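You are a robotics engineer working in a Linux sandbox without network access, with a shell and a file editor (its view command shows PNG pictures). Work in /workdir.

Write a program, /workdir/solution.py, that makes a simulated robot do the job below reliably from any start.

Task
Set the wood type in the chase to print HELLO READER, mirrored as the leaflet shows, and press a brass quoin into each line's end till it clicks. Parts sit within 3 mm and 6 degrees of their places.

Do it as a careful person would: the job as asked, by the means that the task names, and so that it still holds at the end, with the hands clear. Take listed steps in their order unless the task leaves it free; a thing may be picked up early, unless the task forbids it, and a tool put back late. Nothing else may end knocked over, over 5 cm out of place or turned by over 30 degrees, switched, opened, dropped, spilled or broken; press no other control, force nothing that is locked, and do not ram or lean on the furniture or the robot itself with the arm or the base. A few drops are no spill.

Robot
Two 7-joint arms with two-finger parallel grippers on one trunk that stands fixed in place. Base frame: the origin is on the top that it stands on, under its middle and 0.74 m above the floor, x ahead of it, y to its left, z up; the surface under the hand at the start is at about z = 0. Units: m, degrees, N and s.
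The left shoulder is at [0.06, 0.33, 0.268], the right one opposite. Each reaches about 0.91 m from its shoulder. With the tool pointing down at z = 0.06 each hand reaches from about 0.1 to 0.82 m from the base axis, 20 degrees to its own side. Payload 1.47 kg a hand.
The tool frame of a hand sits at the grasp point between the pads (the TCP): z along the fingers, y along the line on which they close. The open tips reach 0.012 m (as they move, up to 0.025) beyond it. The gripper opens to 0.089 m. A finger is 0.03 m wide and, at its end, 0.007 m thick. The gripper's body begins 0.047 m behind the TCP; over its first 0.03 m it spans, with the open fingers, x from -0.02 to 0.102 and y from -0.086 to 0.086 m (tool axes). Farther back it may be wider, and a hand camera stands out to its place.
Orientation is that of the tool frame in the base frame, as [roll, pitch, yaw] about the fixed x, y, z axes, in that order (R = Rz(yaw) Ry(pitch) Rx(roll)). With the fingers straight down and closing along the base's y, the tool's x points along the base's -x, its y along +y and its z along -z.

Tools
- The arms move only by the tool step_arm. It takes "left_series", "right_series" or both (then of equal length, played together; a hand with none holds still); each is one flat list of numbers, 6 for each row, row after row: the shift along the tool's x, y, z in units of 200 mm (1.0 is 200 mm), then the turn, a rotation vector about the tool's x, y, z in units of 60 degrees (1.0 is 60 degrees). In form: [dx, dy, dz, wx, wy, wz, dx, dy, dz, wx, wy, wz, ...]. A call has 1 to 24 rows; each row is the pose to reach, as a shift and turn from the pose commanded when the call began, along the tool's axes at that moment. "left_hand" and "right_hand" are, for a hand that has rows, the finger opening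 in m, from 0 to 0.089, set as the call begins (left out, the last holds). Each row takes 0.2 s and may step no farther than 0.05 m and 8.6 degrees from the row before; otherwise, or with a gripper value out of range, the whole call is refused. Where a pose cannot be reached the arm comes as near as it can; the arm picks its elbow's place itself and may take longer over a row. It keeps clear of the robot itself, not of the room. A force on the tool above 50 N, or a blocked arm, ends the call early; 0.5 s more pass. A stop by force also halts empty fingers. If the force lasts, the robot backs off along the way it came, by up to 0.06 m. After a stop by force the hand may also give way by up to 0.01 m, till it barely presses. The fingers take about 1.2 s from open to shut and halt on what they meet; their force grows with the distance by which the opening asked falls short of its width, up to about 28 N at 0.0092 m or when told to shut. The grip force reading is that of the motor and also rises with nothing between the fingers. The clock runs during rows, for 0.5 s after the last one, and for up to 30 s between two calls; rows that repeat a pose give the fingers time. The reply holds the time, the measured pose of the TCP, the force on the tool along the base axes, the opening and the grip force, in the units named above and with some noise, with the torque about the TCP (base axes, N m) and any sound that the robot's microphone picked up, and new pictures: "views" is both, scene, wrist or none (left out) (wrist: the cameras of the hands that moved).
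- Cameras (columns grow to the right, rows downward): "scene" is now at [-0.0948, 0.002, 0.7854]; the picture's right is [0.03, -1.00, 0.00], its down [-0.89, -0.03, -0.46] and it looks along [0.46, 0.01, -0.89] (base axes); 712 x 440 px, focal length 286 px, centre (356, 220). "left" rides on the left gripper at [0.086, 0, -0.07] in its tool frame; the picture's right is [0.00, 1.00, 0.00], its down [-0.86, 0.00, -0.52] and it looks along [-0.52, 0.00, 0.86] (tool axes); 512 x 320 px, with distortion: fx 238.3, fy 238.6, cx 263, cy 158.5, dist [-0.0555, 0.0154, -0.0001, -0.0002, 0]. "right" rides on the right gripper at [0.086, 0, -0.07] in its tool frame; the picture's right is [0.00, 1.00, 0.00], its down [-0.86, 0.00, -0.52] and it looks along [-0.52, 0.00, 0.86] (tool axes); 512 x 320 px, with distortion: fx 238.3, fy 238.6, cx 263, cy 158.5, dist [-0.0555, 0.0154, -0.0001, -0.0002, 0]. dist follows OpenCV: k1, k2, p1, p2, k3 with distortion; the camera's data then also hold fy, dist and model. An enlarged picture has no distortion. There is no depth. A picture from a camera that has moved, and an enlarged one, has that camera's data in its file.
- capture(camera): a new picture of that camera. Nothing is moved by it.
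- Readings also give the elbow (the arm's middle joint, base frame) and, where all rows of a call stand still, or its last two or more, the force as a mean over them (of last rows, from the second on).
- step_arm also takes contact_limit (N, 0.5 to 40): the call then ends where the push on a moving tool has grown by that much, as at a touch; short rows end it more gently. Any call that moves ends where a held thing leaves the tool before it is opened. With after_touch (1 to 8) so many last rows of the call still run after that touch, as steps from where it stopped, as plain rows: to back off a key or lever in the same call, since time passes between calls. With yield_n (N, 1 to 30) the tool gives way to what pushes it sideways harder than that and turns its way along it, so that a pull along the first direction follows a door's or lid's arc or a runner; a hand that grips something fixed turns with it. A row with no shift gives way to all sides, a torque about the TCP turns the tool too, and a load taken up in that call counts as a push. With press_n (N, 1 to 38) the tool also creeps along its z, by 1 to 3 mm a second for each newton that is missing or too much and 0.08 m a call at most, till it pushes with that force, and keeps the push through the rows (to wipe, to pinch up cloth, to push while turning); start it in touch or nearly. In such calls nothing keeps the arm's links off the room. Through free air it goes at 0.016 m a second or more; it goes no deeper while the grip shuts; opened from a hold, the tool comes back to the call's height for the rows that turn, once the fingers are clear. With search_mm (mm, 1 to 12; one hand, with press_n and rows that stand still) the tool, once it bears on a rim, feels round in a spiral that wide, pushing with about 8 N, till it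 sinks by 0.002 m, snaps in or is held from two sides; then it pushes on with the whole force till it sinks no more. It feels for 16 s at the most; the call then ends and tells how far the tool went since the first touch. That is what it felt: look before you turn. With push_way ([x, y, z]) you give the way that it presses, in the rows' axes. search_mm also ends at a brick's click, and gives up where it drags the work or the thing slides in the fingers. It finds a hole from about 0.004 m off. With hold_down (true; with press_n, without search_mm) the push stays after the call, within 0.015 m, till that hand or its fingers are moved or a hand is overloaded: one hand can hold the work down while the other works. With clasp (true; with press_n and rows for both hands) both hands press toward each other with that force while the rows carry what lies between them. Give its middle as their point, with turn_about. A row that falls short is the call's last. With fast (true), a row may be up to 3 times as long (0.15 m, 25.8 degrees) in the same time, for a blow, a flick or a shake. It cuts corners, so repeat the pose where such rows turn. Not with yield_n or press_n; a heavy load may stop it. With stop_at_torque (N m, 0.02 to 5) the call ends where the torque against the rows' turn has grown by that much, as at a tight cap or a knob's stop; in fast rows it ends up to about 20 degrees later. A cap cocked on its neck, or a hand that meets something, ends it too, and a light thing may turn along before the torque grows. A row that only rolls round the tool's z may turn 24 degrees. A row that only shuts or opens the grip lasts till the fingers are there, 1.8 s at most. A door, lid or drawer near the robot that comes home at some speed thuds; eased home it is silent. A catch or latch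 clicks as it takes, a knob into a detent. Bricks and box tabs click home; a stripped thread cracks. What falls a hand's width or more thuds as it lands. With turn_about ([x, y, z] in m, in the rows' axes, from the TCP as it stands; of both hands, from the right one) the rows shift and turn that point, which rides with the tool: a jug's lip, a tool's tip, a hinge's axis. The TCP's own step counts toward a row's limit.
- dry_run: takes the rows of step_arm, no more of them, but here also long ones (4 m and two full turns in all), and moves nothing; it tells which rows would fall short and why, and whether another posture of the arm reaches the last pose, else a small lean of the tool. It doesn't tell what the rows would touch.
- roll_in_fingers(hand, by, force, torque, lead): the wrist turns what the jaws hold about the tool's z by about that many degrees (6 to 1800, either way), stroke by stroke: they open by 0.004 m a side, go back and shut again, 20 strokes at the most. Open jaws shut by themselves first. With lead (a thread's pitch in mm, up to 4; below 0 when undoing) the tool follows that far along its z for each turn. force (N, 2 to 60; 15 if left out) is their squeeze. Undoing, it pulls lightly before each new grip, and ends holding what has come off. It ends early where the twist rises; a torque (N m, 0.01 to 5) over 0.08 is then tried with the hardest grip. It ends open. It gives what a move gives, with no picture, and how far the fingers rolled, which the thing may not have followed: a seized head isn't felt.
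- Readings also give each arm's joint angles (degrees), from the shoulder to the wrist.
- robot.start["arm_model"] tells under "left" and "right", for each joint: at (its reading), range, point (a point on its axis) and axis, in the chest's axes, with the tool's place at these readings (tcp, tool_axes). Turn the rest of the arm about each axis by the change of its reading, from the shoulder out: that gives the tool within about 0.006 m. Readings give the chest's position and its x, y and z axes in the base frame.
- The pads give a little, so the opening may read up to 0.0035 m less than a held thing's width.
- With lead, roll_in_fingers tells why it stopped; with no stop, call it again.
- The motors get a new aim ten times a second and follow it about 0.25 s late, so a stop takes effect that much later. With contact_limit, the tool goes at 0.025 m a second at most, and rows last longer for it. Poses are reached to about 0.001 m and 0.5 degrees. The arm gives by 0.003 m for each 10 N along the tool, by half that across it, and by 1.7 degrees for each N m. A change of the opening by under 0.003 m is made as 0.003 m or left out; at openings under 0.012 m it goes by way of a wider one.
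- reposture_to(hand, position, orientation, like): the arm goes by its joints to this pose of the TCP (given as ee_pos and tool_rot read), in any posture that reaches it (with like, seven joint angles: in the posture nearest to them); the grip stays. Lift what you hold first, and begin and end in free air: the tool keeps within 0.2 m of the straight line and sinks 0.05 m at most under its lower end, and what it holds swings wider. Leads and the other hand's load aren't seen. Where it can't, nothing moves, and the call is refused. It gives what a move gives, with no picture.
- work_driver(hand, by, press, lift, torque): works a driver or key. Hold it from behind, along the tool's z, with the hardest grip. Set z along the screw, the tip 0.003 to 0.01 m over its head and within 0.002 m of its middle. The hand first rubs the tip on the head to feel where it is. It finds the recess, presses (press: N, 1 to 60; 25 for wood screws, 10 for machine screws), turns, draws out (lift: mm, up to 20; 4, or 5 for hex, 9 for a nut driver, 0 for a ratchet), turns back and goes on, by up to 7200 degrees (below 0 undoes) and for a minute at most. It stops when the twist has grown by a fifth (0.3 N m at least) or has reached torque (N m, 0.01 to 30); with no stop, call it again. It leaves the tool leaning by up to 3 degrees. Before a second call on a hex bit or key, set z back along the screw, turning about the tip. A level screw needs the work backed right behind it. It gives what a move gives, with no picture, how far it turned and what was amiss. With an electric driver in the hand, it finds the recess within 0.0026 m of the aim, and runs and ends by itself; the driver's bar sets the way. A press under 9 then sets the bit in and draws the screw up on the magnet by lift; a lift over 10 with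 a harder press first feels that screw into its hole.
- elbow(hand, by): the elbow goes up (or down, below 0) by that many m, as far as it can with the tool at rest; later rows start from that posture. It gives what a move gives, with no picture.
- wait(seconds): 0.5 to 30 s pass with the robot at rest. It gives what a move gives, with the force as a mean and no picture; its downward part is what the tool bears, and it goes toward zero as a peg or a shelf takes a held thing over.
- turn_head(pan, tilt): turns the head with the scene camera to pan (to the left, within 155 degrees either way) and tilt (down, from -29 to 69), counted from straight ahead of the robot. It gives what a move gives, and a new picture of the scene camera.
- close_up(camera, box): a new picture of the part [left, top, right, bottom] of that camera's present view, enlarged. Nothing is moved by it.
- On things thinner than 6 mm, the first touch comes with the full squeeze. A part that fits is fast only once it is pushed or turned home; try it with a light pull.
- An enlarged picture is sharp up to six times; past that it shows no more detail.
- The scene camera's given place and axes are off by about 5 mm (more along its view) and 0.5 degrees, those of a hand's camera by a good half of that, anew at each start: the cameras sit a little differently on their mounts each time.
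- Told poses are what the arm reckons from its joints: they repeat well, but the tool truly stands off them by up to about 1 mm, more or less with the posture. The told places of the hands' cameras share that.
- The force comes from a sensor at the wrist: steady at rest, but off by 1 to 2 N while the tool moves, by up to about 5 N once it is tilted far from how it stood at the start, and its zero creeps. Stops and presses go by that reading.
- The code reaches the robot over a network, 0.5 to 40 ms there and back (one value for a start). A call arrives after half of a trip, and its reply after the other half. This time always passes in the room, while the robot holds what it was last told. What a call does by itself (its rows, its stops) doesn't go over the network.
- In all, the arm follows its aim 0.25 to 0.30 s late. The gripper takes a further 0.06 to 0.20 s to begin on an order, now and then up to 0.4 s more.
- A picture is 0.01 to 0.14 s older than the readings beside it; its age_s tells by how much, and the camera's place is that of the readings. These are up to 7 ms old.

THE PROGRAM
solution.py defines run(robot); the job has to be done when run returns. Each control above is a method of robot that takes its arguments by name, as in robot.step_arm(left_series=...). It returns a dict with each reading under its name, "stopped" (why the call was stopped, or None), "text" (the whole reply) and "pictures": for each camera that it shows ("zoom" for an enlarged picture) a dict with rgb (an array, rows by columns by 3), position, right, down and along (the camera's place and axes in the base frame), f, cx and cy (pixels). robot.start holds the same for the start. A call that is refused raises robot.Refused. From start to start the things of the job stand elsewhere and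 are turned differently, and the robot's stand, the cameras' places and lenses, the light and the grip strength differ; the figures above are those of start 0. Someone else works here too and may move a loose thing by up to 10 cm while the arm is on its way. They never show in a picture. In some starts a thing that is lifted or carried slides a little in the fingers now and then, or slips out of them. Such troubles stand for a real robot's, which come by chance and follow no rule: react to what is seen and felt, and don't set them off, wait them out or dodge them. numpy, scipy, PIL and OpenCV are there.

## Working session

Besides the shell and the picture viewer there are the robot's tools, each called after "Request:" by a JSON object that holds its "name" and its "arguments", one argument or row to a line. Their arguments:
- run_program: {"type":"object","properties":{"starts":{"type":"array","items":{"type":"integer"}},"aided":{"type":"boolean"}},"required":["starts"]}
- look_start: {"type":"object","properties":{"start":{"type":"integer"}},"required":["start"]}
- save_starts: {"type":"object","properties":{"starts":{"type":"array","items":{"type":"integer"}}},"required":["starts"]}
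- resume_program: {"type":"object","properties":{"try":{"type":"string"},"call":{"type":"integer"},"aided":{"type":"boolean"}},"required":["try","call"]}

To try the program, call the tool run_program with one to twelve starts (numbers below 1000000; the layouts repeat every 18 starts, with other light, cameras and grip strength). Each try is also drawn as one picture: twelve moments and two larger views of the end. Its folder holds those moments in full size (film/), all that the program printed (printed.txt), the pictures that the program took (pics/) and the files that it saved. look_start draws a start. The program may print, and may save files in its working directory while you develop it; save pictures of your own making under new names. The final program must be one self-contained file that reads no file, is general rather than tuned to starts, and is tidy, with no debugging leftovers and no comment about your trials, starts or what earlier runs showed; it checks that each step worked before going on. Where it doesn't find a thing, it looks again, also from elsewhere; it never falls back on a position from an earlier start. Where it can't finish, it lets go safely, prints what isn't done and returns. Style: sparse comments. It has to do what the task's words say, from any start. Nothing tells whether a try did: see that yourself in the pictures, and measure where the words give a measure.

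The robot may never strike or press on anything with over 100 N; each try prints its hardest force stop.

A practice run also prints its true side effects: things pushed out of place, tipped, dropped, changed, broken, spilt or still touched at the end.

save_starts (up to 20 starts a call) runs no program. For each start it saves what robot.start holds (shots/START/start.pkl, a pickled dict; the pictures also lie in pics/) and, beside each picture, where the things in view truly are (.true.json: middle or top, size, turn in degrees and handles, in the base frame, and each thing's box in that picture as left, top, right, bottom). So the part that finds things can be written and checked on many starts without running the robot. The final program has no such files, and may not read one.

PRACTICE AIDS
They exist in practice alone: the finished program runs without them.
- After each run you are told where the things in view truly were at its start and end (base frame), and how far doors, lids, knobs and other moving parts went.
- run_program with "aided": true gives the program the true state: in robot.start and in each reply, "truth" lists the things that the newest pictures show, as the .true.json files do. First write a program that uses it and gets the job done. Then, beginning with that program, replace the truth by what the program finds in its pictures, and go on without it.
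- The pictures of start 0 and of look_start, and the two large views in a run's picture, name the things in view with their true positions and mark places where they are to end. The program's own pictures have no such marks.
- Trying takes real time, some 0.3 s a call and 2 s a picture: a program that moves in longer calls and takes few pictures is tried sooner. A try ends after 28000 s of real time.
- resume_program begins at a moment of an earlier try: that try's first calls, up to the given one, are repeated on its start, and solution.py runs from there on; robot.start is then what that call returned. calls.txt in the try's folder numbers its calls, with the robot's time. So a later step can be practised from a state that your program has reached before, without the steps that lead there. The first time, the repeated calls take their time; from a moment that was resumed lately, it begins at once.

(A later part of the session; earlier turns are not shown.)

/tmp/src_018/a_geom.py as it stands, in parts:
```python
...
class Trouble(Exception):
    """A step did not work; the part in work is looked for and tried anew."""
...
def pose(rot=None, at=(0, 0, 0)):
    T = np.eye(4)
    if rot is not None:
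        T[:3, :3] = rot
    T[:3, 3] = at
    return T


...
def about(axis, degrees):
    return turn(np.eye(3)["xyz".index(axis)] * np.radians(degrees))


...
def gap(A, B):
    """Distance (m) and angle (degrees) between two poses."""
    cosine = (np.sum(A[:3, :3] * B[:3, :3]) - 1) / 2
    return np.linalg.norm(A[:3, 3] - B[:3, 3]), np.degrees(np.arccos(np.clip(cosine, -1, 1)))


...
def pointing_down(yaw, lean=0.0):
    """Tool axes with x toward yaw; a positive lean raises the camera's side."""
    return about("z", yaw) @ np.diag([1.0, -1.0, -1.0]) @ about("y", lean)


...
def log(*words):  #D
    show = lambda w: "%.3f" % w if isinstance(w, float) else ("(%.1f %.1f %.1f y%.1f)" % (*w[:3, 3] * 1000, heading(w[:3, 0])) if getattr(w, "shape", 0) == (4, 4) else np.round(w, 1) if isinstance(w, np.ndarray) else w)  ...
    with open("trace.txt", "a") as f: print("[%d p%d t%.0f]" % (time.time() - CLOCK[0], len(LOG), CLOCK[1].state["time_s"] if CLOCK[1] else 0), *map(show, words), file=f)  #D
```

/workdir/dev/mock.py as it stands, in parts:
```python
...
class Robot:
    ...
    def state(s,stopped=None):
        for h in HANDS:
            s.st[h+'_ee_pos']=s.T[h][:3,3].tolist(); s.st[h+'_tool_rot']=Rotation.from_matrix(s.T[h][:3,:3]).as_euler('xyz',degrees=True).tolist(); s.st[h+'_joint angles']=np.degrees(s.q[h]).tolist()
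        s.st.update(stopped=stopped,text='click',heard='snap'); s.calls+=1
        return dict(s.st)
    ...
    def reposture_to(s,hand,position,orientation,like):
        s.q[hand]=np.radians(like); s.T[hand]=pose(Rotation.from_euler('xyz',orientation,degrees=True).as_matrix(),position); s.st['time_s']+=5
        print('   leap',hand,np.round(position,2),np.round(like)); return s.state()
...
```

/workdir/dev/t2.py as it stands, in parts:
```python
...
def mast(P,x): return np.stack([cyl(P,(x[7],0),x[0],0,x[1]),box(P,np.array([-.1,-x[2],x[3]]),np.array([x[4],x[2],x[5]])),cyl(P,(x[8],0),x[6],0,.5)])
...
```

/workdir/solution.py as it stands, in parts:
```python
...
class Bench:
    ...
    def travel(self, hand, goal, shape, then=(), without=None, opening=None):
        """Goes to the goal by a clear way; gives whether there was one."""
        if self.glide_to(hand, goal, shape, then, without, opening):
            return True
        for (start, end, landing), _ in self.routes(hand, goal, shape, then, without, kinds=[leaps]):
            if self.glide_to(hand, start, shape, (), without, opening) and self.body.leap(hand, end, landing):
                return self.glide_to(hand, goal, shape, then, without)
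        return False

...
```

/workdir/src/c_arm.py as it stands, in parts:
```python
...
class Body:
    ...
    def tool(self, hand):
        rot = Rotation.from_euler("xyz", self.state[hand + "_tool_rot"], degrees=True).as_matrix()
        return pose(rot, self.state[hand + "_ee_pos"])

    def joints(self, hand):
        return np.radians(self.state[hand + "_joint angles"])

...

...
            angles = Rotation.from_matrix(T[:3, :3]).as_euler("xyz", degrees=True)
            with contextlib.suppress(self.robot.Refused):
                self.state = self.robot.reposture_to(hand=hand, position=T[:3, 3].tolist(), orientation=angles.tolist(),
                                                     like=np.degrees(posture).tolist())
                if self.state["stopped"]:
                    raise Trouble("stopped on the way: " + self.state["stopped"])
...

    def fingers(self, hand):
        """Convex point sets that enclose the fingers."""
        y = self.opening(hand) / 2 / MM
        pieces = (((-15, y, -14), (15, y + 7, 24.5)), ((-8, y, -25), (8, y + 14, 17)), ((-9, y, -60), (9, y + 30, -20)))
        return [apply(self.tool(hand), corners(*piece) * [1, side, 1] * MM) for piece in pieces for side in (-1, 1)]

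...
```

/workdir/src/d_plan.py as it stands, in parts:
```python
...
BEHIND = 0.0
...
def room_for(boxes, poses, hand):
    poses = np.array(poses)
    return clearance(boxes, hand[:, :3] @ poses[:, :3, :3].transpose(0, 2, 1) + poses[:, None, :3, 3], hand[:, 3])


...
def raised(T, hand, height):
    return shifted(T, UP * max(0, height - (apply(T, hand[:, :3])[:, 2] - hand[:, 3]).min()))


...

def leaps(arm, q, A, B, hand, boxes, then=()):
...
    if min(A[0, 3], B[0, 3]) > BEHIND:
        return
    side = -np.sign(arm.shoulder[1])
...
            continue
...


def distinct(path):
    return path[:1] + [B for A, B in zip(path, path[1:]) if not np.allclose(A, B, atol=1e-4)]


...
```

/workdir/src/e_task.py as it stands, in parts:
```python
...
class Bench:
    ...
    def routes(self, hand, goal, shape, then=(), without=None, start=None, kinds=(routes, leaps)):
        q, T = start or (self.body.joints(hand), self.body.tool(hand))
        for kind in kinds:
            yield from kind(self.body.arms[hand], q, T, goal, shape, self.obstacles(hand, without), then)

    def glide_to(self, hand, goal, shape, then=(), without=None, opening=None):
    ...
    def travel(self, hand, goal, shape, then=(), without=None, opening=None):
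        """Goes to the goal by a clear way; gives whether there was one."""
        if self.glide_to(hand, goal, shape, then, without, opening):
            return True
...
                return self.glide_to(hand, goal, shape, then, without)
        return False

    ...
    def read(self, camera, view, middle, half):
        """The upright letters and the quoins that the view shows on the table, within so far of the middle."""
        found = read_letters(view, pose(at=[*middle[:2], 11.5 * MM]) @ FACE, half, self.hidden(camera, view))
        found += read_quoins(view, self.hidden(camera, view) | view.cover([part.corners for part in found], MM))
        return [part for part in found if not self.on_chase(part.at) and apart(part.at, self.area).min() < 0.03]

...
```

```bash
cd /workdir; python - <<'E'
def sub(path, old, new):
    s=open(path).read(); assert s.count(old)==1,(path,old,s.count(old)); open(path,'w').write(s.replace(old,new))
s=open('src/d_plan.py').read()
a=s.index('def leaps('); b=s.index('def distinct(')
s=s[:a]+'''def leaps(arm, q, A, B, hand, boxes, then=()):
    """Like routes, for an end far back: high poses, with their postures, that lead between shoulder and mast."""
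    if min(A[0, 3], B[0, 3]) > BEHIND:
        return
    side = -np.sign(arm.shoulder[1])
    for height, spin in itertools.product((0.12, 0.17, 0.21), (120, 30)):
        lane = [pose(pointing_down(side * (swing - spin)), arm.shoulder * [1, 1, 0] + about("z", side * swing)[:, 0] * radius)
                for swing, radius in ((25, 0.3), (85, 0.21), (135, 0.24))]
        stops = ([A] if A[0, 3] <= BEHIND else lane) + ([B] if B[0, 3] <= BEHIND else lane[::-1])
        start, *stops = (raised(T, hand, height) for T in stops)
        postures = [arm.posture(T) for T in stops]
        if any(posture is None for posture in postures) or room_for(boxes, [start, *stops], hand).min() < 0.01:
            continue
        if next(routes(arm, q, A, start, hand, boxes), None):
            for _, last in itertools.islice(routes(arm, postures[-1], stops[-1], B, hand, boxes, then), 1):
                yield (start, list(zip(stops, postures))), last


'''+s[b:]
open('src/d_plan.py','w').write(s)
sub('src/e_task.py','''        for (start, end, landing), _ in self.routes(hand, goal, shape, then, without, kinds=[leaps]):
            if self.glide_to(hand, start, shape, (), without, opening) and self.body.leap(hand, end, landing):
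                return self.glide_to(hand, goal, shape, then, without)
''','''        for (start, stops), _ in self.routes(hand, goal, shape, then, without, kinds=[leaps]):
            if self.glide_to(hand, start, shape, (), without, opening) and self.body.leap(hand, stops):
                return self.glide_to(hand, goal, shape, then, without)
''')
s=open('src/c_arm.py').read()
a=s.index('    def leap('); b=s.index('    def fingers(')
s=s[:a]+'''    def leap(self, hand, stops):
        """Lets the robot find its own way to each pose and posture, if it can; gives whether it got to the last."""
        for T, posture in stops:
            angles = Rotation.from_matrix(T[:3, :3]).as_euler("xyz", degrees=True)
            with contextlib.suppress(self.robot.Refused):
                self.state = self.robot.reposture_to(hand=hand, position=T[:3, 3].tolist(), orientation=angles.tolist(),
                                                     like=np.degrees(posture).tolist())
                if self.state["stopped"]:
                    raise Trouble("stopped on the way: " + self.state["stopped"])
            log("  leap", T, np.degrees(self.joints(hand)).round(), gap(self.tool(hand), T)[0] < 0.01)  #D
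        return gap(self.tool(hand), stops[-1][0])[0] < 0.01

'''+s[b:]
open('src/c_arm.py','w').write(s)
E
cd dev; (OYAW=46.4 timeout 300 python plan_test.py 11 > /tmp/mockA.txt 2>&1 &) ; OYAW=42 timeout 290 python plan_test.py 11 > /tmp/mockB.txt 2>&1; sleep 10; cut -c1-200 /tmp/mockA.txt /tmp/mockB.txt | sed 's/ l\[.*\] r\[[^]]*\]//'; cd ..; python build.py
```

```text
   leap right [ 0.08 -0.12  0.15] [ 85. -54.  -0. 171.  -0.  62. 120.]
   leap right [-0.11 -0.16  0.15] [135. -44.  -0. 167.  -0.  57. 120.]
   leap right [-0.16 -0.02  0.15] [152.  -1.  -5. 139. -48.  66. 135.]
   leap right [-0.11 -0.16  0.16] [135. -45.   0. 165.   0.  60.  30.]
   leap right [ 0.08 -0.12  0.16] [ 85. -55.   0. 169.   0.  66.  30.]
   leap right [ 0.33 -0.2   0.16] [ 25. -29.   0. 156.   0.  54.  30.]
11 Hr Er Lr Lr Or*45 ^13 ^13 (36s) Or qr*-20 qr Rr El Al*0 Al*-0 Al Dl El Rl qr*-20 qr | 65s calls 214 sim 435
1955 lines
```

Request:
{"name": "run_program", "arguments": {
  "starts": [65,147,160,149,126,127,130,132,133,134,135,136]
}}

```text
start 65: the program ran to its end; ended at 251 s after 136 calls; force stops 0; side effects: none; picture: runs/023_start65/film.png
truly, at the start (base frame, m): letter h block middle [0.269, 0.055, 0.012], turned -132.0 degrees; letter e block middle [0.159, -0.15, 0.012], turned 2.0 degrees; letter l block middle [0.387, -0.229, 0.012], turned 124.0 degrees; letter l block middle [0.506, -0.279, 0.012], turned 157.0 degrees; letter r block middle [0.596, -0.204, 0.012], turned 90.0 degrees; letter e block middle [0.357, 0.005, 0.012], turned 121.0 degrees; letter a block middle [0.201, -0.342, 0.012], turned 130.0 degrees; letter d block middle [0.188, 0.042, 0.012], turned -177.0 degrees; letter e block middle [0.194, -0.211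, 0.012], turned 125.0 degrees; letter r block middle [0.086, -0.13, 0.012], turned 107.0 degrees; brass quoin middle [0.465, -0.128, 0.008], turned -74.0 degrees; brass quoin middle [0.356, -0.324, 0.008], turned 104.0 degrees; type leaflet middle [0.565, 0.041, 0.133], turned -44.0 degrees; letter f block middle [0.437, -0.362, 0.012], turned -50.0 degrees; blue ball bead middle [0.509, -0.426, 0.016], turned -45.0 degrees; pen end knob middle [0.543, -0.392, 0.016], turned -45.0 degrees
truly, at the end (base frame, m): letter h block middle [0.336, -0.131, 0.02], turned -45.0 degrees; letter e block middle [0.159, -0.15, 0.012], turned 2.0 degrees; letter l block middle [0.304, -0.1, 0.02], turned -45.0 degrees; letter l block middle [0.29, -0.087, 0.02], turned -45.0 degrees; letter o block middle [-0.117, 0.019, 0.012], turned 42.0 degrees; letter r block middle [0.596, -0.204, 0.012], turned 90.0 degrees; letter e block middle [0.319, -0.115, 0.02], turned -45.0 degrees; letter a block middle [0.201, -0.342, 0.012], turned 130.0 degrees; letter d block middle [0.188, 0.042, 0.012], turned -177.0 degrees; letter e block middle [0.194, -0.211, 0.012], turned 125.0 degrees; letter r block middle [0.086, -0.13, 0.012], turned 107.0 degrees; brass quoin middle [0.465, -0.128, 0.008], turned -74.0 degrees; brass quoin middle [0.356, -0.324, 0.008], turned 104.0 degrees; letter b block middle [0.119, -0.044, 0.012], turned -45.0 degrees; letter p block middle [0.171, 0.093, 0.012], turned -44.0 degrees
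the O of HELLO: no room to set it down
the O of HELLO: no room to set it down
the O of HELLO: no room to set it down
Stopped: the O of HELLO could not be set
Not done: the O of HELLO, the quoin of HELLO, the R of READER, the E of READER, the A of READER, the D of READER, the E of READER, the R of READER, the quoin of READER

start 147: the program ran to its end; ended at 605 s after 363 calls; force stops 0; side effects: none; picture: runs/023_start147/film.png
truly, at the start (base frame, m): letter h block middle [0.114, 0.108, 0.012], turned -53.0 degrees; letter e block middle [0.215, -0.281, 0.012], turned 158.0 degrees; letter l block middle [0.368, -0.039, 0.012], turned 100.0 degrees; letter o block middle [0.006, -0.147, 0.012], turned -109.0 degrees; letter r block middle [0.243, -0.232, 0.012], turned 103.0 degrees; letter e block middle [0.3, 0.038, 0.012], turned -175.0 degrees; letter a block middle [0.272, -0.294, 0.012], turned -128.0 degrees; letter d block middle [0.251, 0.141, 0.012], turned 73.0 degrees; letter e block middle [0.494, -0.174, 0.012], turned -88.0 degrees; letter r block middle [0.24, -0.045, 0.012], turned -88.0 degrees; brass quoin middle [0.426, -0.31, 0.008], turned 47.0 degrees; brass quoin middle [0.593, -0.348, 0.008], turned -106.0 degrees; type leaflet middle [0.632, -0.082, 0.133], turned -45.0 degrees; letter f block middle [0.508, -0.433, 0.012], turned -50.0 degrees; blue ball bead middle [0.58, -0.497, 0.016], turned -45.0 degrees; pen end knob middle [0.614, -0.463, 0.016], turned -45.0 degrees
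truly, at the end (base frame, m): letter h block middle [0.406, -0.203, 0.02], turned 135.0 degrees; letter e block middle [0.313, -0.184, 0.02], turned -45.0 degrees; letter l block middle [0.375, -0.171, 0.02], turned -45.0 degrees; letter l block middle [0.361, -0.158, 0.02], turned -45.0 degrees; letter o block middle [0.346, -0.142, 0.02], turned -45.0 degrees; letter r block middle [0.298, -0.167, 0.02], turned -45.0 degrees; letter e block middle [0.366, -0.235, 0.02], turned -45.0 degrees; letter a block middle [0.348, -0.219, 0.02], turned -45.0 degrees; letter d block middle [0.33, -0.2, 0.02], turned -45.0 degrees; letter e block middle [0.389, -0.186, 0.02], turned -45.0 degrees; letter r block middle [0.381, -0.251, 0.02], turned -45.0 degrees; brass quoin middle [0.33, -0.127, 0.018], turned 135.0 degrees; brass quoin middle [0.283, -0.153, 0.018], turned 135.0 degrees
the E of HELLO: it slipped out
Both lines are set and locked.

start 160: the program ran to its end; ended at 535 s after 347 calls; force stops 0; side effects: none; picture: runs/023_start160/film.png
truly, at the start (base frame, m): letter h block middle [0.095, -0.037, 0.012], turned 127.0 degrees; letter e block middle [0.609, -0.386, 0.012], turned -152.0 degrees; letter l block middle [0.174, -0.033, 0.012], turned -176.0 degrees; letter l block middle [0.494, -0.284, 0.012], turned -113.0 degrees; letter o block middle [0.274, -0.269, 0.012], turned -87.0 degrees; letter r block middle [0.281, -0.338, 0.012], turned -96.0 degrees; letter e block middle [0.235, -0.147, 0.012], turned -46.0 degrees; letter a block middle [0.295, -0.038, 0.012], turned -173.0 degrees; letter d block middle [0.183, -0.201, 0.012], turned 9.0 degrees; letter e block middle [0.595, -0.279, 0.012], turned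 109.0 degrees; letter r block middle [0.491, -0.159, 0.012], turned 41.0 degrees; brass quoin middle [0.419, -0.371, 0.008], turned -12.0 degrees; brass quoin middle [0.425, -0.113, 0.008], turned -145.0 degrees; type leaflet middle [0.539, 0.003, 0.133], turned -51.0 degrees; letter f block middle [0.508, -0.433, 0.012], turned -50.0 degrees; letter p block middle [0.242, 0.023, 0.012], turned -44.0 degrees
truly, at the end (base frame, m): letter h block middle [0.406, -0.202, 0.02], turned -45.0 degrees; letter e block middle [0.365, -0.236, 0.02], turned -45.0 degrees; letter l block middle [0.375, -0.171, 0.02], turned -45.0 degrees; letter l block middle [0.361, -0.158, 0.02], turned -45.0 degrees; letter o block middle [0.346, -0.142, 0.02], turned -45.0 degrees; letter r block middle [0.298, -0.167, 0.02], turned -45.0 degrees; letter e block middle [0.389, -0.186, 0.02], turned -45.0 degrees; letter a block middle [0.348, -0.218, 0.02], turned -45.0 degrees; letter d block middle [0.33, -0.2, 0.02], turned -45.0 degrees; letter e block middle [0.314, -0.183, 0.02], turned -45.0 degrees; letter r block middle [0.381, -0.251, 0.02], turned -45.0 degrees; brass quoin middle [0.33, -0.127, 0.018], turned 136.0 degrees; brass quoin middle [0.283, -0.153, 0.018], turned 134.0 degrees
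Both lines are set and locked.

start 149: the program ran to its end; ended at 466 s after 300 calls; force stops 0; side effects: none; picture: runs/023_start149/film.png
truly, at the start (base frame, m): letter h block middle [0.211, 0.126, 0.012], turned 70.0 degrees; letter e block middle [0.389, -0.143, 0.012], turned -140.0 degrees; letter l block middle [0.43, -0.02, 0.012], turned 140.0 degrees; letter l block middle [0.213, -0.151, 0.012], turned -83.0 degrees; letter o block middle [0.192, 0.262, 0.012], turned -48.0 degrees; letter r block middle [0.209, 0.04, 0.012], turned -70.0 degrees; letter e block middle [0.397, 0.35, 0.012], turned -151.0 degrees; letter a block middle [0.472, -0.19, 0.012], turned 152.0 degrees; letter d block middle [0.301, 0.205, 0.012], turned -167.0 degrees; letter e block middle [0.419, -0.222, 0.012], turned -77.0 degrees; letter r block middle [0.416, 0.143, 0.012], turned 172.0 degrees; brass quoin middle [0.43, 0.042, 0.008], turned 170.0 degrees; brass quoin middle [0.339, -0.194, 0.008], turned 72.0 degrees; type leaflet middle [0.593, 0.112, 0.133], turned -91.0 degrees; letter p block middle [0.387, 0.245, 0.012], turned -89.0 degrees; letter b block middle [0.253, 0.185, 0.012], turned -90.0 degrees
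truly, at the end (base frame, m): letter h block middle [0.344, -0.03, 0.02], turned -90.0 degrees; letter e block middle [0.292, -0.025, 0.02], turned -90.0 degrees; letter l block middle [0.344, 0.033, 0.02], turned -90.0 degrees; letter l block middle [0.344, 0.014, 0.02], turned -90.0 degrees; letter o block middle [0.344, 0.055, 0.02], turned 90.0 degrees; letter r block middle [0.292, -0.047, 0.02], turned -90.0 degrees; letter e block middle [0.292, 0.049, 0.02], turned -90.0 degrees; letter a block middle [0.292, -0.001, 0.02], turned -90.0 degrees; letter d block middle [0.292, 0.026, 0.02], turned -90.0 degrees; letter e block middle [0.344, -0.007, 0.02], turned -90.0 degrees; letter r block middle [0.292, 0.071, 0.02], turned -90.0 degrees; brass quoin middle [0.292, 0.092, 0.018], turned 90.0 degrees; brass quoin middle [0.344, 0.077, 0.018], turned 90.0 degrees
Both lines are set and locked.

start 126: the program ran to its end; ended at 509 s after 340 calls; force stops 0; side effects: none; picture: runs/023_start126/film.png
truly, at the start (base frame, m): letter h block middle [0.407, 0.181, 0.012], turned -142.0 degrees; letter e block middle [0.352, -0.245, 0.012], turned 98.0 degrees; letter l block middle [0.298, 0.385, 0.012], turned 156.0 degrees; letter l block middle [0.206, -0.12, 0.012], turned 155.0 degrees; letter o block middle [0.162, 0.282, 0.012], turned -114.0 degrees; letter r block middle [0.355, -0.302, 0.012], turned 122.0 degrees; letter e block middle [0.444, 0.013, 0.012], turned 42.0 degrees; letter a block middle [0.18, -0.042, 0.012], turned -135.0 degrees; letter d block middle [0.178, 0.1, 0.012], turned 46.0 degrees; letter e block middle [0.368, -0.145, 0.012], turned -106.0 degrees; letter r block middle [0.233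, 0.12, 0.012], turned 54.0 degrees; brass quoin middle [0.432, 0.068, 0.008], turned -172.0 degrees; brass quoin middle [0.302, -0.145, 0.008], turned -95.0 degrees; type leaflet middle [0.588, -0.02, 0.133], turned -92.0 degrees; teal pen blank middle [0.407, -0.42, 0.087], turned -90.0 degrees; letter p block middle [0.387, 0.245, 0.012], turned -89.0 degrees
truly, at the end (base frame, m): letter h block middle [0.344, -0.03, 0.02], turned -90.0 degrees; letter e block middle [0.292, 0.049, 0.02], turned -90.0 degrees; letter l block middle [0.344, 0.033, 0.02], turned -90.0 degrees; letter l block middle [0.344, 0.014, 0.02], turned -90.0 degrees; letter o block middle [0.344, 0.055, 0.02], turned -90.0 degrees; letter r block middle [0.292, 0.071, 0.02], turned -90.0 degrees; letter e block middle [0.344, -0.007, 0.02], turned -90.0 degrees; letter a block middle [0.292, -0.001, 0.02], turned -90.0 degrees; letter d block middle [0.292, 0.026, 0.02], turned -90.0 degrees; letter e block middle [0.292, -0.025, 0.02], turned -90.0 degrees; letter r block middle [0.292, -0.047, 0.02], turned -90.0 degrees; brass quoin middle [0.292, 0.092, 0.018], turned 90.0 degrees; brass quoin middle [0.344, 0.077, 0.018], turned 90.0 degrees
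Both lines are set and locked.

start 127: the program ran to its end; ended at 563 s after 333 calls; force stops 0; side effects: none; picture: runs/023_start127/film.png
truly, at the start (base frame, m): letter h block middle [0.375, 0.18, 0.012], turned 11.0 degrees; letter e block middle [0.387, -0.162, 0.012], turned -20.0 degrees; letter l block middle [0.181, 0.113, 0.012], turned 163.0 degrees; letter l block middle [0.297, -0.133, 0.012], turned 106.0 degrees; letter o block middle [0.441, -0.034, 0.012], turned -35.0 degrees; letter r block middle [0.144, -0.13, 0.012], turned -40.0 degrees; letter e block middle [0.194, 0.206, 0.012], turned -72.0 degrees; letter a block middle [0.389, -0.272, 0.012], turned 169.0 degrees; letter d block middle [0.458, 0.187, 0.012], turned -99.0 degrees; letter e block middle [0.175, 0.002, 0.012], turned -151.0 degrees; letter r block middle [0.468, 0.111, 0.012], turned -150.0 degrees; brass quoin middle [0.169, 0.056, 0.008], turned 155.0 degrees; brass quoin middle [0.228, -0.025, 0.008], turned -85.0 degrees; letter p block middle [0.387, 0.245, 0.012], turned -89.0 degrees; letter b block middle [0.253, 0.185, 0.012], turned -90.0 degrees; type leaflet middle [0.632, 0.025, 0.133], turned -90.0 degrees
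truly, at the end (base frame, m): letter h block middle [0.344, -0.03, 0.02], turned -90.0 degrees; letter e block middle [0.292, -0.025, 0.02], turned -90.0 degrees; letter l block middle [0.344, 0.033, 0.02], turned -90.0 degrees; letter l block middle [0.344, 0.013, 0.02], turned -90.0 degrees; letter o block middle [0.344, 0.055, 0.02], turned -90.0 degrees; letter r block middle [0.292, 0.071, 0.02], turned -90.0 degrees; letter e block middle [0.292, 0.049, 0.02], turned -90.0 degrees; letter a block middle [0.292, -0.001, 0.02], turned -90.0 degrees; letter d block middle [0.292, 0.026, 0.02], turned -90.0 degrees; letter e block middle [0.344, -0.007, 0.02], turned -90.0 degrees; letter r block middle [0.292, -0.047, 0.02], turned -90.0 degrees; brass quoin middle [0.344, 0.077, 0.018], turned 90.0 degrees; brass quoin middle [0.292, 0.092, 0.018], turned -90.0 degrees; letter b block middle [0.253, 0.185, 0.012], turned -90.0 degrees; letter p block middle [0.387, 0.245, 0.012], turned -89.0 degrees; type leaflet middle [0.632, 0.025, 0.133], turned -90.0 degrees
Both lines are set and locked.

start 130: the program ran to its end; ended at 500 s after 305 calls; force stops 0; side effects: none; picture: runs/023_start130/film.png
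truly, at the start (base frame, m): letter h block middle [0.441, 0.027, 0.012], turned -64.0 degrees; letter e block middle [0.278, -0.157, 0.012], turned -126.0 degrees; letter l block middle [0.353, 0.165, 0.012], turned 128.0 degrees; letter l block middle [0.214, 0.06, 0.012], turned -24.0 degrees; letter o block middle [0.301, 0.274, 0.012], turned -140.0 degrees; letter r block middle [0.381, -0.152, 0.012], turned 164.0 degrees; letter e block middle [0.454, 0.134, 0.012], turned -49.0 degrees; letter a block middle [0.46, -0.2, 0.012], turned 137.0 degrees; letter d block middle [0.125, 0.111, 0.012], turned 58.0 degrees; letter e block middle [0.467, -0.035, 0.012], turned -168.0 degrees; letter r block middle [0.232, 0.001, 0.012], turned -2.0 degrees; brass quoin middle [0.041, -0.116, 0.008], turned -92.0 degrees; brass quoin middle [0.116, -0.034, 0.008], turned 126.0 degrees; type leaflet middle [0.612, 0.102, 0.133], turned -90.0 degrees; letter p block middle [0.387, 0.245, 0.012], turned -89.0 degrees; letter b block middle [0.253, 0.185, 0.012], turned -90.0 degrees
truly, at the end (base frame, m): letter h block middle [0.344, -0.03, 0.02], turned 90.0 degrees; letter e block middle [0.344, -0.007, 0.02], turned -90.0 degrees; letter l block middle [0.344, 0.033, 0.02], turned -89.0 degrees; letter l block middle [0.344, 0.014, 0.02], turned -89.0 degrees; letter o block middle [0.344, 0.055, 0.02], turned 91.0 degrees; letter r block middle [0.292, 0.071, 0.02], turned -90.0 degrees; letter e block middle [0.292, 0.049, 0.02], turned -90.0 degrees; letter a block middle [0.292, -0.001, 0.02], turned -90.0 degrees; letter d block middle [0.292, 0.026, 0.02], turned -90.0 degrees; letter e block middle [0.292, -0.025, 0.02], turned -90.0 degrees; letter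 r block middle [0.292, -0.047, 0.02], turned -90.0 degrees; brass quoin middle [0.292, 0.092, 0.018], turned 90.0 degrees; brass quoin middle [0.344, 0.077, 0.018], turned 90.0 degrees
Both lines are set and locked.

start 132: the program ran to its end; ended at 453 s after 305 calls; force stops 0; side effects: none; picture: runs/023_start132/film.png
truly, at the start (base frame, m): letter h block middle [0.189, 0.282, 0.012], turned -63.0 degrees; letter e block middle [0.451, 0.073, 0.012], turned 44.0 degrees; letter l block middle [0.189, 0.097, 0.012], turned 155.0 degrees; letter l block middle [0.112, 0.109, 0.012], turned 170.0 degrees; letter o block middle [0.408, 0.137, 0.012], turned 102.0 degrees; letter r block middle [0.185, 0.219, 0.012], turned 75.0 degrees; letter e block middle [0.531, 0.386, 0.012], turned -59.0 degrees; letter a block middle [0.199, -0.072, 0.012], turned -19.0 degrees; letter d block middle [0.377, 0.492, 0.012], turned -176.0 degrees; letter e block middle [0.33, -0.137, 0.012], turned 117.0 degrees; letter r block middle [0.429, 0.204, 0.012], turned -67.0 degrees; brass quoin middle [0.404, -0.05, 0.008], turned 79.0 degrees; brass quoin middle [0.486, 0.132, 0.008], turned -25.0 degrees; type leaflet middle [0.628, 0.115, 0.133], turned -91.0 degrees; letter p block middle [0.387, 0.345, 0.012], turned -89.0 degrees; letter b block middle [0.253, 0.285, 0.012], turned -90.0 degrees
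truly, at the end (base frame, m): letter h block middle [0.344, 0.07, 0.02], turned -90.0 degrees; letter e block middle [0.292, 0.075, 0.02], turned -90.0 degrees; letter l block middle [0.344, 0.113, 0.02], turned -90.0 degrees; letter l block middle [0.344, 0.133, 0.02], turned -90.0 degrees; letter o block middle [0.344, 0.155, 0.02], turned -90.0 degrees; letter r block middle [0.292, 0.053, 0.02], turned -90.0 degrees; letter e block middle [0.292, 0.149, 0.02], turned -90.0 degrees; letter a block middle [0.292, 0.099, 0.02], turned -90.0 degrees; letter d block middle [0.292, 0.126, 0.02], turned -90.0 degrees; letter e block middle [0.344, 0.093, 0.02], turned -90.0 degrees; letter r block middle [0.292, 0.171, 0.02], turned -90.0 degrees; brass quoin middle [0.344, 0.177, 0.018], turned 90.0 degrees; brass quoin middle [0.292, 0.192, 0.018], turned 90.0 degrees
Both lines are set and locked.

start 133: the program ran to its end; ended at 650 s after 424 calls; force stops 0; side effects: none; picture: runs/023_start133/film.png
truly, at the start (base frame, m): letter h block middle [0.422, 0.142, 0.012], turned -28.0 degrees; letter e block middle [0.352, -0.172, 0.012], turned -7.0 degrees; letter l block middle [0.177, 0.073, 0.012], turned -92.0 degrees; letter l block middle [0.486, -0.197, 0.012], turned -102.0 degrees; letter o block middle [0.325, 0.171, 0.012], turned 9.0 degrees; letter r block middle [0.4, -0.079, 0.012], turned -139.0 degrees; letter e block middle [0.336, 0.262, 0.012], turned -144.0 degrees; letter a block middle [0.42, 0.045, 0.012], turned -140.0 degrees; letter d block middle [0.316, 0.359, 0.012], turned -65.0 degrees; letter e block middle [0.397, -0.245, 0.012], turned 59.0 degrees; letter r block middle [0.152, 0.331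, 0.012], turned 84.0 degrees; brass quoin middle [0.102, -0.051, 0.008], turned 52.0 degrees; brass quoin middle [0.546, -0.218, 0.008], turned 145.0 degrees; type leaflet middle [0.571, 0.11, 0.133], turned -88.0 degrees; letter p block middle [0.387, 0.245, 0.012], turned -89.0 degrees; letter b block middle [0.253, 0.185, 0.012], turned -90.0 degrees
truly, at the end (base frame, m): letter h block middle [0.344, -0.03, 0.02], turned -90.0 degrees; letter e block middle [0.292, -0.025, 0.02], turned -90.0 degrees; letter l block middle [0.344, 0.033, 0.02], turned -90.0 degrees; letter l block middle [0.344, 0.013, 0.02], turned -90.0 degrees; letter o block middle [0.344, 0.055, 0.02], turned 90.0 degrees; letter r block middle [0.292, 0.071, 0.02], turned -90.0 degrees; letter e block middle [0.292, 0.049, 0.02], turned -90.0 degrees; letter a block middle [0.292, -0.001, 0.02], turned -90.0 degrees; letter d block middle [0.292, 0.026, 0.02], turned -90.0 degrees; letter e block middle [0.344, -0.007, 0.02], turned -90.0 degrees; letter r block middle [0.292, -0.047, 0.02], turned -90.0 degrees; brass quoin middle [0.344, 0.077, 0.018], turned 90.0 degrees; brass quoin middle [0.292, 0.092, 0.018], turned 90.0 degrees
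the L of HELLO: stopped on the way: stopped in row 8 (right hand): the held thing left the tool; the commanded pose is now the measured one
the R of READER: the fingers met something
the E of READER: it slipped out
the R of READER: stopped on the way: stopped in row 14 (left hand): the held thing left the tool; the commanded pose is now the measured one
Both lines are set and locked.

start 134: the program ran to its end; ended at 482 s after 329 calls; force stops 0; side effects: none; picture: runs/023_start134/film.png
truly, at the start (base frame, m): letter h block middle [0.384, 0.253, 0.012], turned -94.0 degrees; letter e block middle [0.318, 0.224, 0.012], turned 162.0 degrees; letter l block middle [0.219, 0.105, 0.012], turned 152.0 degrees; letter l block middle [0.328, -0.202, 0.012], turned 101.0 degrees; letter o block middle [0.188, 0.048, 0.012], turned -150.0 degrees; letter r block middle [0.125, 0.046, 0.012], turned 22.0 degrees; letter e block middle [0.093, 0.226, 0.012], turned -55.0 degrees; letter a block middle [0.432, -0.039, 0.012], turned -106.0 degrees; letter d block middle [0.454, 0.031, 0.012], turned -126.0 degrees; letter e block middle [0.455, -0.263, 0.012], turned -177.0 degrees; letter r block middle [0.16, 0.133, 0.012], turned 115.0 degrees; brass quoin middle [0.211, -0.112, 0.008], turned -19.0 degrees; brass quoin middle [0.298, -0.122, 0.008], turned -44.0 degrees; letter p block middle [0.387, 0.295, 0.012], turned -89.0 degrees; letter b block middle [0.253, 0.235, 0.012], turned -90.0 degrees; letter f block middle [0.253, -0.215, 0.012], turned -95.0 degrees
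truly, at the end (base frame, m): letter h block middle [0.344, 0.02, 0.02], turned -90.0 degrees; letter e block middle [0.344, 0.043, 0.02], turned -90.0 degrees; letter l block middle [0.344, 0.083, 0.02], turned -90.0 degrees; letter l block middle [0.344, 0.063, 0.02], turned -90.0 degrees; letter o block middle [0.344, 0.105, 0.02], turned -90.0 degrees; letter r block middle [0.292, 0.121, 0.02], turned -90.0 degrees; letter e block middle [0.292, 0.099, 0.02], turned -90.0 degrees; letter a block middle [0.292, 0.049, 0.02], turned -90.0 degrees; letter d block middle [0.292, 0.076, 0.02], turned -90.0 degrees; letter e block middle [0.292, 0.025, 0.02], turned -90.0 degrees; letter r block middle [0.292, 0.003, 0.02], turned -90.0 degrees; brass quoin middle [0.344, 0.127, 0.018], turned 90.0 degrees; brass quoin middle [0.292, 0.142, 0.018], turned 90.0 degrees
Both lines are set and locked.

start 135: the program ran to its end; ended at 378 s after 205 calls; force stops 0; side effects: none; picture: runs/023_start135/film.png
truly, at the start (base frame, m): letter h block middle [0.358, 0.193, 0.012], turned -89.0 degrees; letter e block middle [0.434, -0.059, 0.012], turned -139.0 degrees; letter l block middle [0.201, 0.168, 0.012], turned -28.0 degrees; letter l block middle [0.454, -0.152, 0.012], turned 115.0 degrees; letter o block middle [0.154, 0.042, 0.012], turned -105.0 degrees; letter r block middle [0.399, -0.225, 0.012], turned 104.0 degrees; letter e block middle [0.453, 0.334, 0.012], turned -97.0 degrees; letter a block middle [0.444, 0.02, 0.012], turned 2.0 degrees; letter d block middle [0.296, 0.344, 0.012], turned 86.0 degrees; letter e block middle [0.153, -0.03, 0.012], turned 101.0 degrees; letter r block middle [0.115, 0.252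, 0.012], turned 156.0 degrees; brass quoin middle [0.335, -0.128, 0.008], turned -4.0 degrees; brass quoin middle [0.177, -0.137, 0.008], turned 166.0 degrees; type leaflet middle [0.615, -0.043, 0.133], turned -95.0 degrees; letter p block middle [0.387, 0.245, 0.012], turned -89.0 degrees; letter b block middle [0.253, 0.185, 0.012], turned -90.0 degrees
truly, at the end (base frame, m): letter h block middle [0.344, -0.03, 0.02], turned -90.0 degrees; letter e block middle [0.434, -0.059, 0.012], turned -139.0 degrees; letter l block middle [0.344, 0.033, 0.02], turned -90.0 degrees; letter l block middle [0.344, 0.014, 0.02], turned -90.0 degrees; letter o block middle [0.154, 0.042, 0.012], turned -105.0 degrees; letter r block middle [0.399, -0.225, 0.012], turned 104.0 degrees; letter e block middle [0.453, 0.334, 0.012], turned -97.0 degrees; letter a block middle [0.444, 0.02, 0.012], turned 2.0 degrees; letter d block middle [0.296, 0.344, 0.012], turned 86.0 degrees; letter e block middle [0.344, -0.007, 0.02], turned -90.0 degrees; brass quoin middle [0.335, -0.128, 0.008], turned -4.0 degrees; brass quoin middle [0.177, -0.137, 0.008], turned 166.0 degrees; letter b block middle [0.253, 0.185, 0.012], turned -90.0 degrees; letter f block middle [0.253, -0.265, 0.012], turned -95.0 degrees; letter p block middle [0.387, 0.245, 0.012], turned -89.0 degrees; blue ball bead middle [0.259, -0.361, 0.016], turned -90.0 degrees
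the L of HELLO: stopped on the way: stopped in row 9 (left hand): the held thing left the tool; the commanded pose is now the measured one
the L of HELLO: stopped on the way: stopped in row 8 (right hand): the held thing left the tool; the commanded pose is now the measured one
the O of HELLO: none can be reached
the O of HELLO: none can be reached
the O of HELLO: none can be reached
Stopped: the O of HELLO could not be set
Not done: the O of HELLO, the quoin of HELLO, the R of READER, the E of READER, the A of READER, the D of READER, the E of READER, the R of READER, the quoin of READER

start 136: the program ran to its end; ended at 525 s after 326 calls; force stops 0; side effects: none; picture: runs/023_start136/film.png
truly, at the start (base frame, m): letter h block middle [0.163, 0.137, 0.012], turned 31.0 degrees; letter e block middle [0.436, -0.198, 0.012], turned 7.0 degrees; letter l block middle [0.341, 0.25, 0.012], turned -178.0 degrees; letter l block middle [0.346, -0.17, 0.012], turned 6.0 degrees; letter o block middle [0.223, -0.047, 0.012], turned 133.0 degrees; letter r block middle [0.44, -0.126, 0.012], turned 49.0 degrees; letter e block middle [0.188, 0.066, 0.012], turned -116.0 degrees; letter a block middle [0.363, 0.194, 0.012], turned 126.0 degrees; letter d block middle [0.421, 0.12, 0.012], turned 76.0 degrees; letter e block middle [0.199, -0.104, 0.012], turned -83.0 degrees; letter r block middle [0.194, 0.232, 0.012], turned -4.0 degrees; brass quoin middle [0.193, 0.004, 0.008], turned 69.0 degrees; brass quoin middle [0.413, -0.07, 0.008], turned -16.0 degrees; type leaflet middle [0.597, -0.002, 0.133], turned -94.0 degrees; teal pen blank middle [0.407, -0.42, 0.087], turned -90.0 degrees; letter p block middle [0.387, 0.245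, 0.012], turned -89.0 degrees
truly, at the end (base frame, m): letter h block middle [0.344, -0.03, 0.02], turned -90.0 degrees; letter e block middle [0.292, 0.049, 0.02], turned -90.0 degrees; letter l block middle [0.344, 0.033, 0.02], turned -90.0 degrees; letter l block middle [0.344, 0.013, 0.02], turned -90.0 degrees; letter o block middle [0.344, 0.055, 0.02], turned 90.0 degrees; letter r block middle [0.292, -0.047, 0.02], turned -90.0 degrees; letter e block middle [0.292, -0.025, 0.02], turned -90.0 degrees; letter a block middle [0.292, -0.001, 0.02], turned -90.0 degrees; letter d block middle [0.292, 0.026, 0.02], turned -90.0 degrees; letter e block middle [0.344, -0.007, 0.02], turned -90.0 degrees; letter r block middle [0.292, 0.071, 0.02], turned -90.0 degrees; brass quoin middle [0.292, 0.092, 0.018], turned 91.0 degrees; brass quoin middle [0.344, 0.077, 0.018], turned 90.0 degrees
the L of HELLO: the grip missed
Both lines are set and locked.
```

```bash
cd /workdir; awk '/MOVE the O of HELLO/{f=1} f' runs/023_start65/trace.txt | head -14 | cut -c1-170; echo 135; grep "parts\|clutter\|TROUBLE\|TUMBLED\|MOVE" runs/023_start135/trace.txt | cut -c1-330; tail -5 runs/023_start135/trace.txt | cut -c1-200; echo 133; grep -B9 -A6 "met something" runs/023_start133/trace.txt | cut -c1-170
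```

```text
[386 p43 t177] MOVE the O of HELLO right staging (-128.0 6.5 28.0 y46.0) lean 54 0.042 [-15.8   0.   16.5]
[401 p43 t210]   travel r 8 [ 10. -28.  15. 157.   9.  51. 113.] [ 1. -1. -1.  1.  0. -0.  0.] 
[402 p43 t212]   leap (78.2 -120.7 146.0 y-35.0) [ 82. -54.   3. 172.   3.  62. 118.] True
[403 p43 t214]   leap (-109.8 -160.2 146.0 y15.0) [131. -44.   4. 167.   3.  57. 117.] True
[404 p43 t216]   leap (-156.1 -22.6 146.8 y46.0) [152.   2.   0. 140. -55.  72. 141.] True
[405 p43 t217]   travel r 3 [150.  16.   1. 139. -61.  64. 153.] [ 2.  0. -2. -0.  1. -0. -0.] 
[405 p44 t217] hover O0.955(-117.4,19.8,11.5)
[405 p44 t217]   off 1.997 4.241 3.690
[408 p44 t221] grip 30.000 25.100 [-1.3 -0.9  0.9] 0.832
[415 p45 t222] NOWAY to park right
[417 p45 t222] TROUBLE no room to set it down
[428 p46 t229] NOWAY to park right
[431 p46 t229] TROUBLE no room to set it down
[440 p47 t235] NOWAY to park right
135
[49 p4 t17] clutter scene (410.0 -463.5 0.0 y90.0) [ 67.5  39.  190. ]
[49 p4 t17] clutter scene (311.0 -639.0 0.0 y90.0) [ 60.  30. 190.]
[49 p4 t17] clutter scene (276.5 -432.0 0.0 y90.0) [90.  49.5 28. ]
[49 p4 t17] clutter scene (312.5 -720.0 0.0 y90.0) [24.  34.5 28. ]
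[49 p4 t17] clutter left (279.5 -420.0 0.0 y90.0) [87.  49.5 28. ]
[49 p4 t17] clutter right (411.5 -462.0 0.0 y0.0) [ 28.5  66.  190. ]
[49 p4 t17] clutter right (294.5 -636.0 0.0 y90.0) [ 54.   28.5 190. ]
[49 p4 t17] clutter right (284.0 -430.5 0.0 y90.0) [91.5 48.  28. ]
[49 p4 t17] clutter right (296.0 -715.5 0.0 y90.0) [25.5 33.  28. ]
[138 p11 t64] clutter scene (416.0 -457.5 0.0 y90.0) [ 67.5  39.  190. ]
[138 p11 t64] clutter scene (318.1 -631.5 0.0 y2.2) [ 29.9  61.7 190. ]
[138 p11 t64] clutter scene (282.5 -426.0 0.0 y90.0) [90.  49.5 28. ]
[138 p11 t64] clutter scene (318.5 -715.5 0.0 y90.0) [25.5 34.5 28. ]
[138 p11 t64] clutter left (282.5 -426.0 0.0 y0.0) [49.5 87.  28. ]
[138 p11 t64] clutter right (411.5 -462.0 0.0 y0.0) [ 28.5  66.  190. ]
[138 p11 t64] clutter right (297.5 -636.0 0.0 y90.0) [ 54.   28.5 190. ]
[138 p11 t64] clutter right (285.5 -432.0 0.0 y90.0) [90.  49.5 28. ]
[138 p11 t64] clutter right (297.5 -714.0 0.0 y90.0) [27.  34.5 28. ]
[187 p23 t64] parts D0.97(298,342) P0.98(388,243) H0.97(359,192) E0.96(454,332) L0.99(204,167) A0.98(445,19) E0.97(156,-30) B0.97(257,180) O0.98(158,38) R0.97(119,246) R0.97(402,-229) L0.98(457,-156) E0.97(438,-63) q0.91(338,-132) F0.98(256,-269) q0.93(180,-141) 298
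[187 p23 t64] MOVE the H of HELLO left direct (358.8 196.7 36.5 y-89.0) lean 0 0.042 [-5.  0. 25.]
[204 p26 t100] MOVE the E of HELLO left direct (157.2 -37.8 36.5 y-78.9) lean 0 0.042 [-7.4  0.  25. ]
[223 p29 t121] MOVE the L of HELLO left direct (196.3 170.7 36.5 y151.9) lean 0 0.042 [-8.2  0.  25. ]
[240 p30 t147] TROUBLE stopped on the way: stopped in row 9 (left hand): the held thing left the tool; the commanded pose is now the measured one
[261 p40 t169] TUMBLED L (294.5 66.6 24.2 y176.6) [ 9.3 -3.4  1.5] 0.911
[262 p40 t169] MOVE the L of HELLO left staging (289.6 68.8 48.6 y18.1) lean 0 0.035 [24.5 -4.8  0. ]
[276 p41 t189] MOVE the L of HELLO left direct (460.7 -163.7 36.5 y-65.9) lean 0 0.042 [-8.3 -0.  25. ]
[296 p44 t212] MOVE the L of HELLO left staging (202.9 -50.9 30.2 y-71.9) lean -28 0.042 [20.4  0.  11.5]
[315 p45 t233] MOVE the L of HELLO right direct (201.9 -48.4 36.5 y-72.2) lean -0 0.042 [-8.3  0.  25. ]
[358 p48 t249] MOVE the L of HELLO right staging (200.5 -43.9 30.2 y-72.2) lean -28 0.042 [-3.5  0.  18.7]
[400 p52 t281] MOVE the L of HELLO right direct (442.8 71.8 36.5 y-72.3) lean -0 0.042 [-8.2  0.  25. ]
[426 p56 t304] TROUBLE stopped on the way: stopped in row 8 (right hand): the held thing left the tool; the commanded pose is now the measured one
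[450 p61 t319] MOVE the L of HELLO right direct (420.7 61.5 36.5 y-47.1) lean 0 0.042 [-8.3  0.  25. ]
[493 p67 t353] TROUBLE none can be reached
[496 p67 t353] TROUBLE none can be reached
[500 p67 t353] TROUBLE none can be reached
[501 p68 t353] NOWAY to park left
[512 p69 t365] NOWAY to park left
[519 p70 t370] NOWAY to park left
[527 p70 t378]   travel r 15 [-26. -36.  18.  80.  15. 122.  -1.] [-3. -0.  1. -0.  1.  0. -2.] 
[528 p70 t378] END
133
[414 p55 t319]   heard snap
[414 p55 t319] press 38 -0.400 [-13.5  12.6  38. ] True
[416 p55 t321] MOVE the R of READER left direct (407.5 -72.7 36.5 y-139.3) lean 0 0.036 [-10.2   0.   25. ]
[417 p55 t323]   travel l 8 [ 26.  24.  25. 112. -14.  46. -80.] [ 0. -0. -0.  0.  1. -0. -1.] 
[418 p56 t323] hover R0.930(399.6,-78.6,11.5)
[418 p56 t323]   off 0.732 0.882 -0.153
[419 p56 t326] grip 36.000 0.300 [-0.3  0.6  0.4] 5.629
[421 p56 t329]   travel l 3 [ 41.  24.  22. 107. -28.  58. -60.] [ 0. -0. -0.  0.  0. -0. -0.] 
[422 p57 t329] examine left 221.700 [399.6 -78.6] None
[422 p58 t329] TROUBLE the fingers met something
[425 p58 t329] MOVE the R of READER right staging (164.6 329.6 29.7 y-6.6) lean -20 0.036 [  0.  -12.4  18.2]
[428 p58 t336]   travel l 21 [  7. -31.   9.  80.   1. 119.  16.] [ 0. -0. -0.  0.  0. -0. -0.] 
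[431 p58 t341]   travel r 20 [61. 54. 21. 65.  3. 66. 79.] [ 0. -0. -1. -0.  1.  0. -0.] 
[432 p59 t341] hover 
[432 p59 t341] tracked [0.2 2.4 0. ] 0.485 0.807
[432 p59 t341]   off 2.364 0.485 1.270
```

```bash
cd /workdir; ls; wc -l src/*.py; ls runs | tail -20
```

```text
build.py
dev
pics
runs
shots
solution.py
src
start0
  130 src/a_geom.py
  619 src/b_vision.py
  254 src/c_arm.py
  231 src/d_plan.py
  717 src/e_task.py
   34 src/z_dev.py
 1985 total
018_start131
018_start141
018_start142
018_start47
019_start131
020_start131
021_start131
022_start47
023_start126
023_start127
023_start130
023_start132
023_start133
023_start134
023_start135
023_start136
023_start147
023_start149
023_start160
023_start65
```

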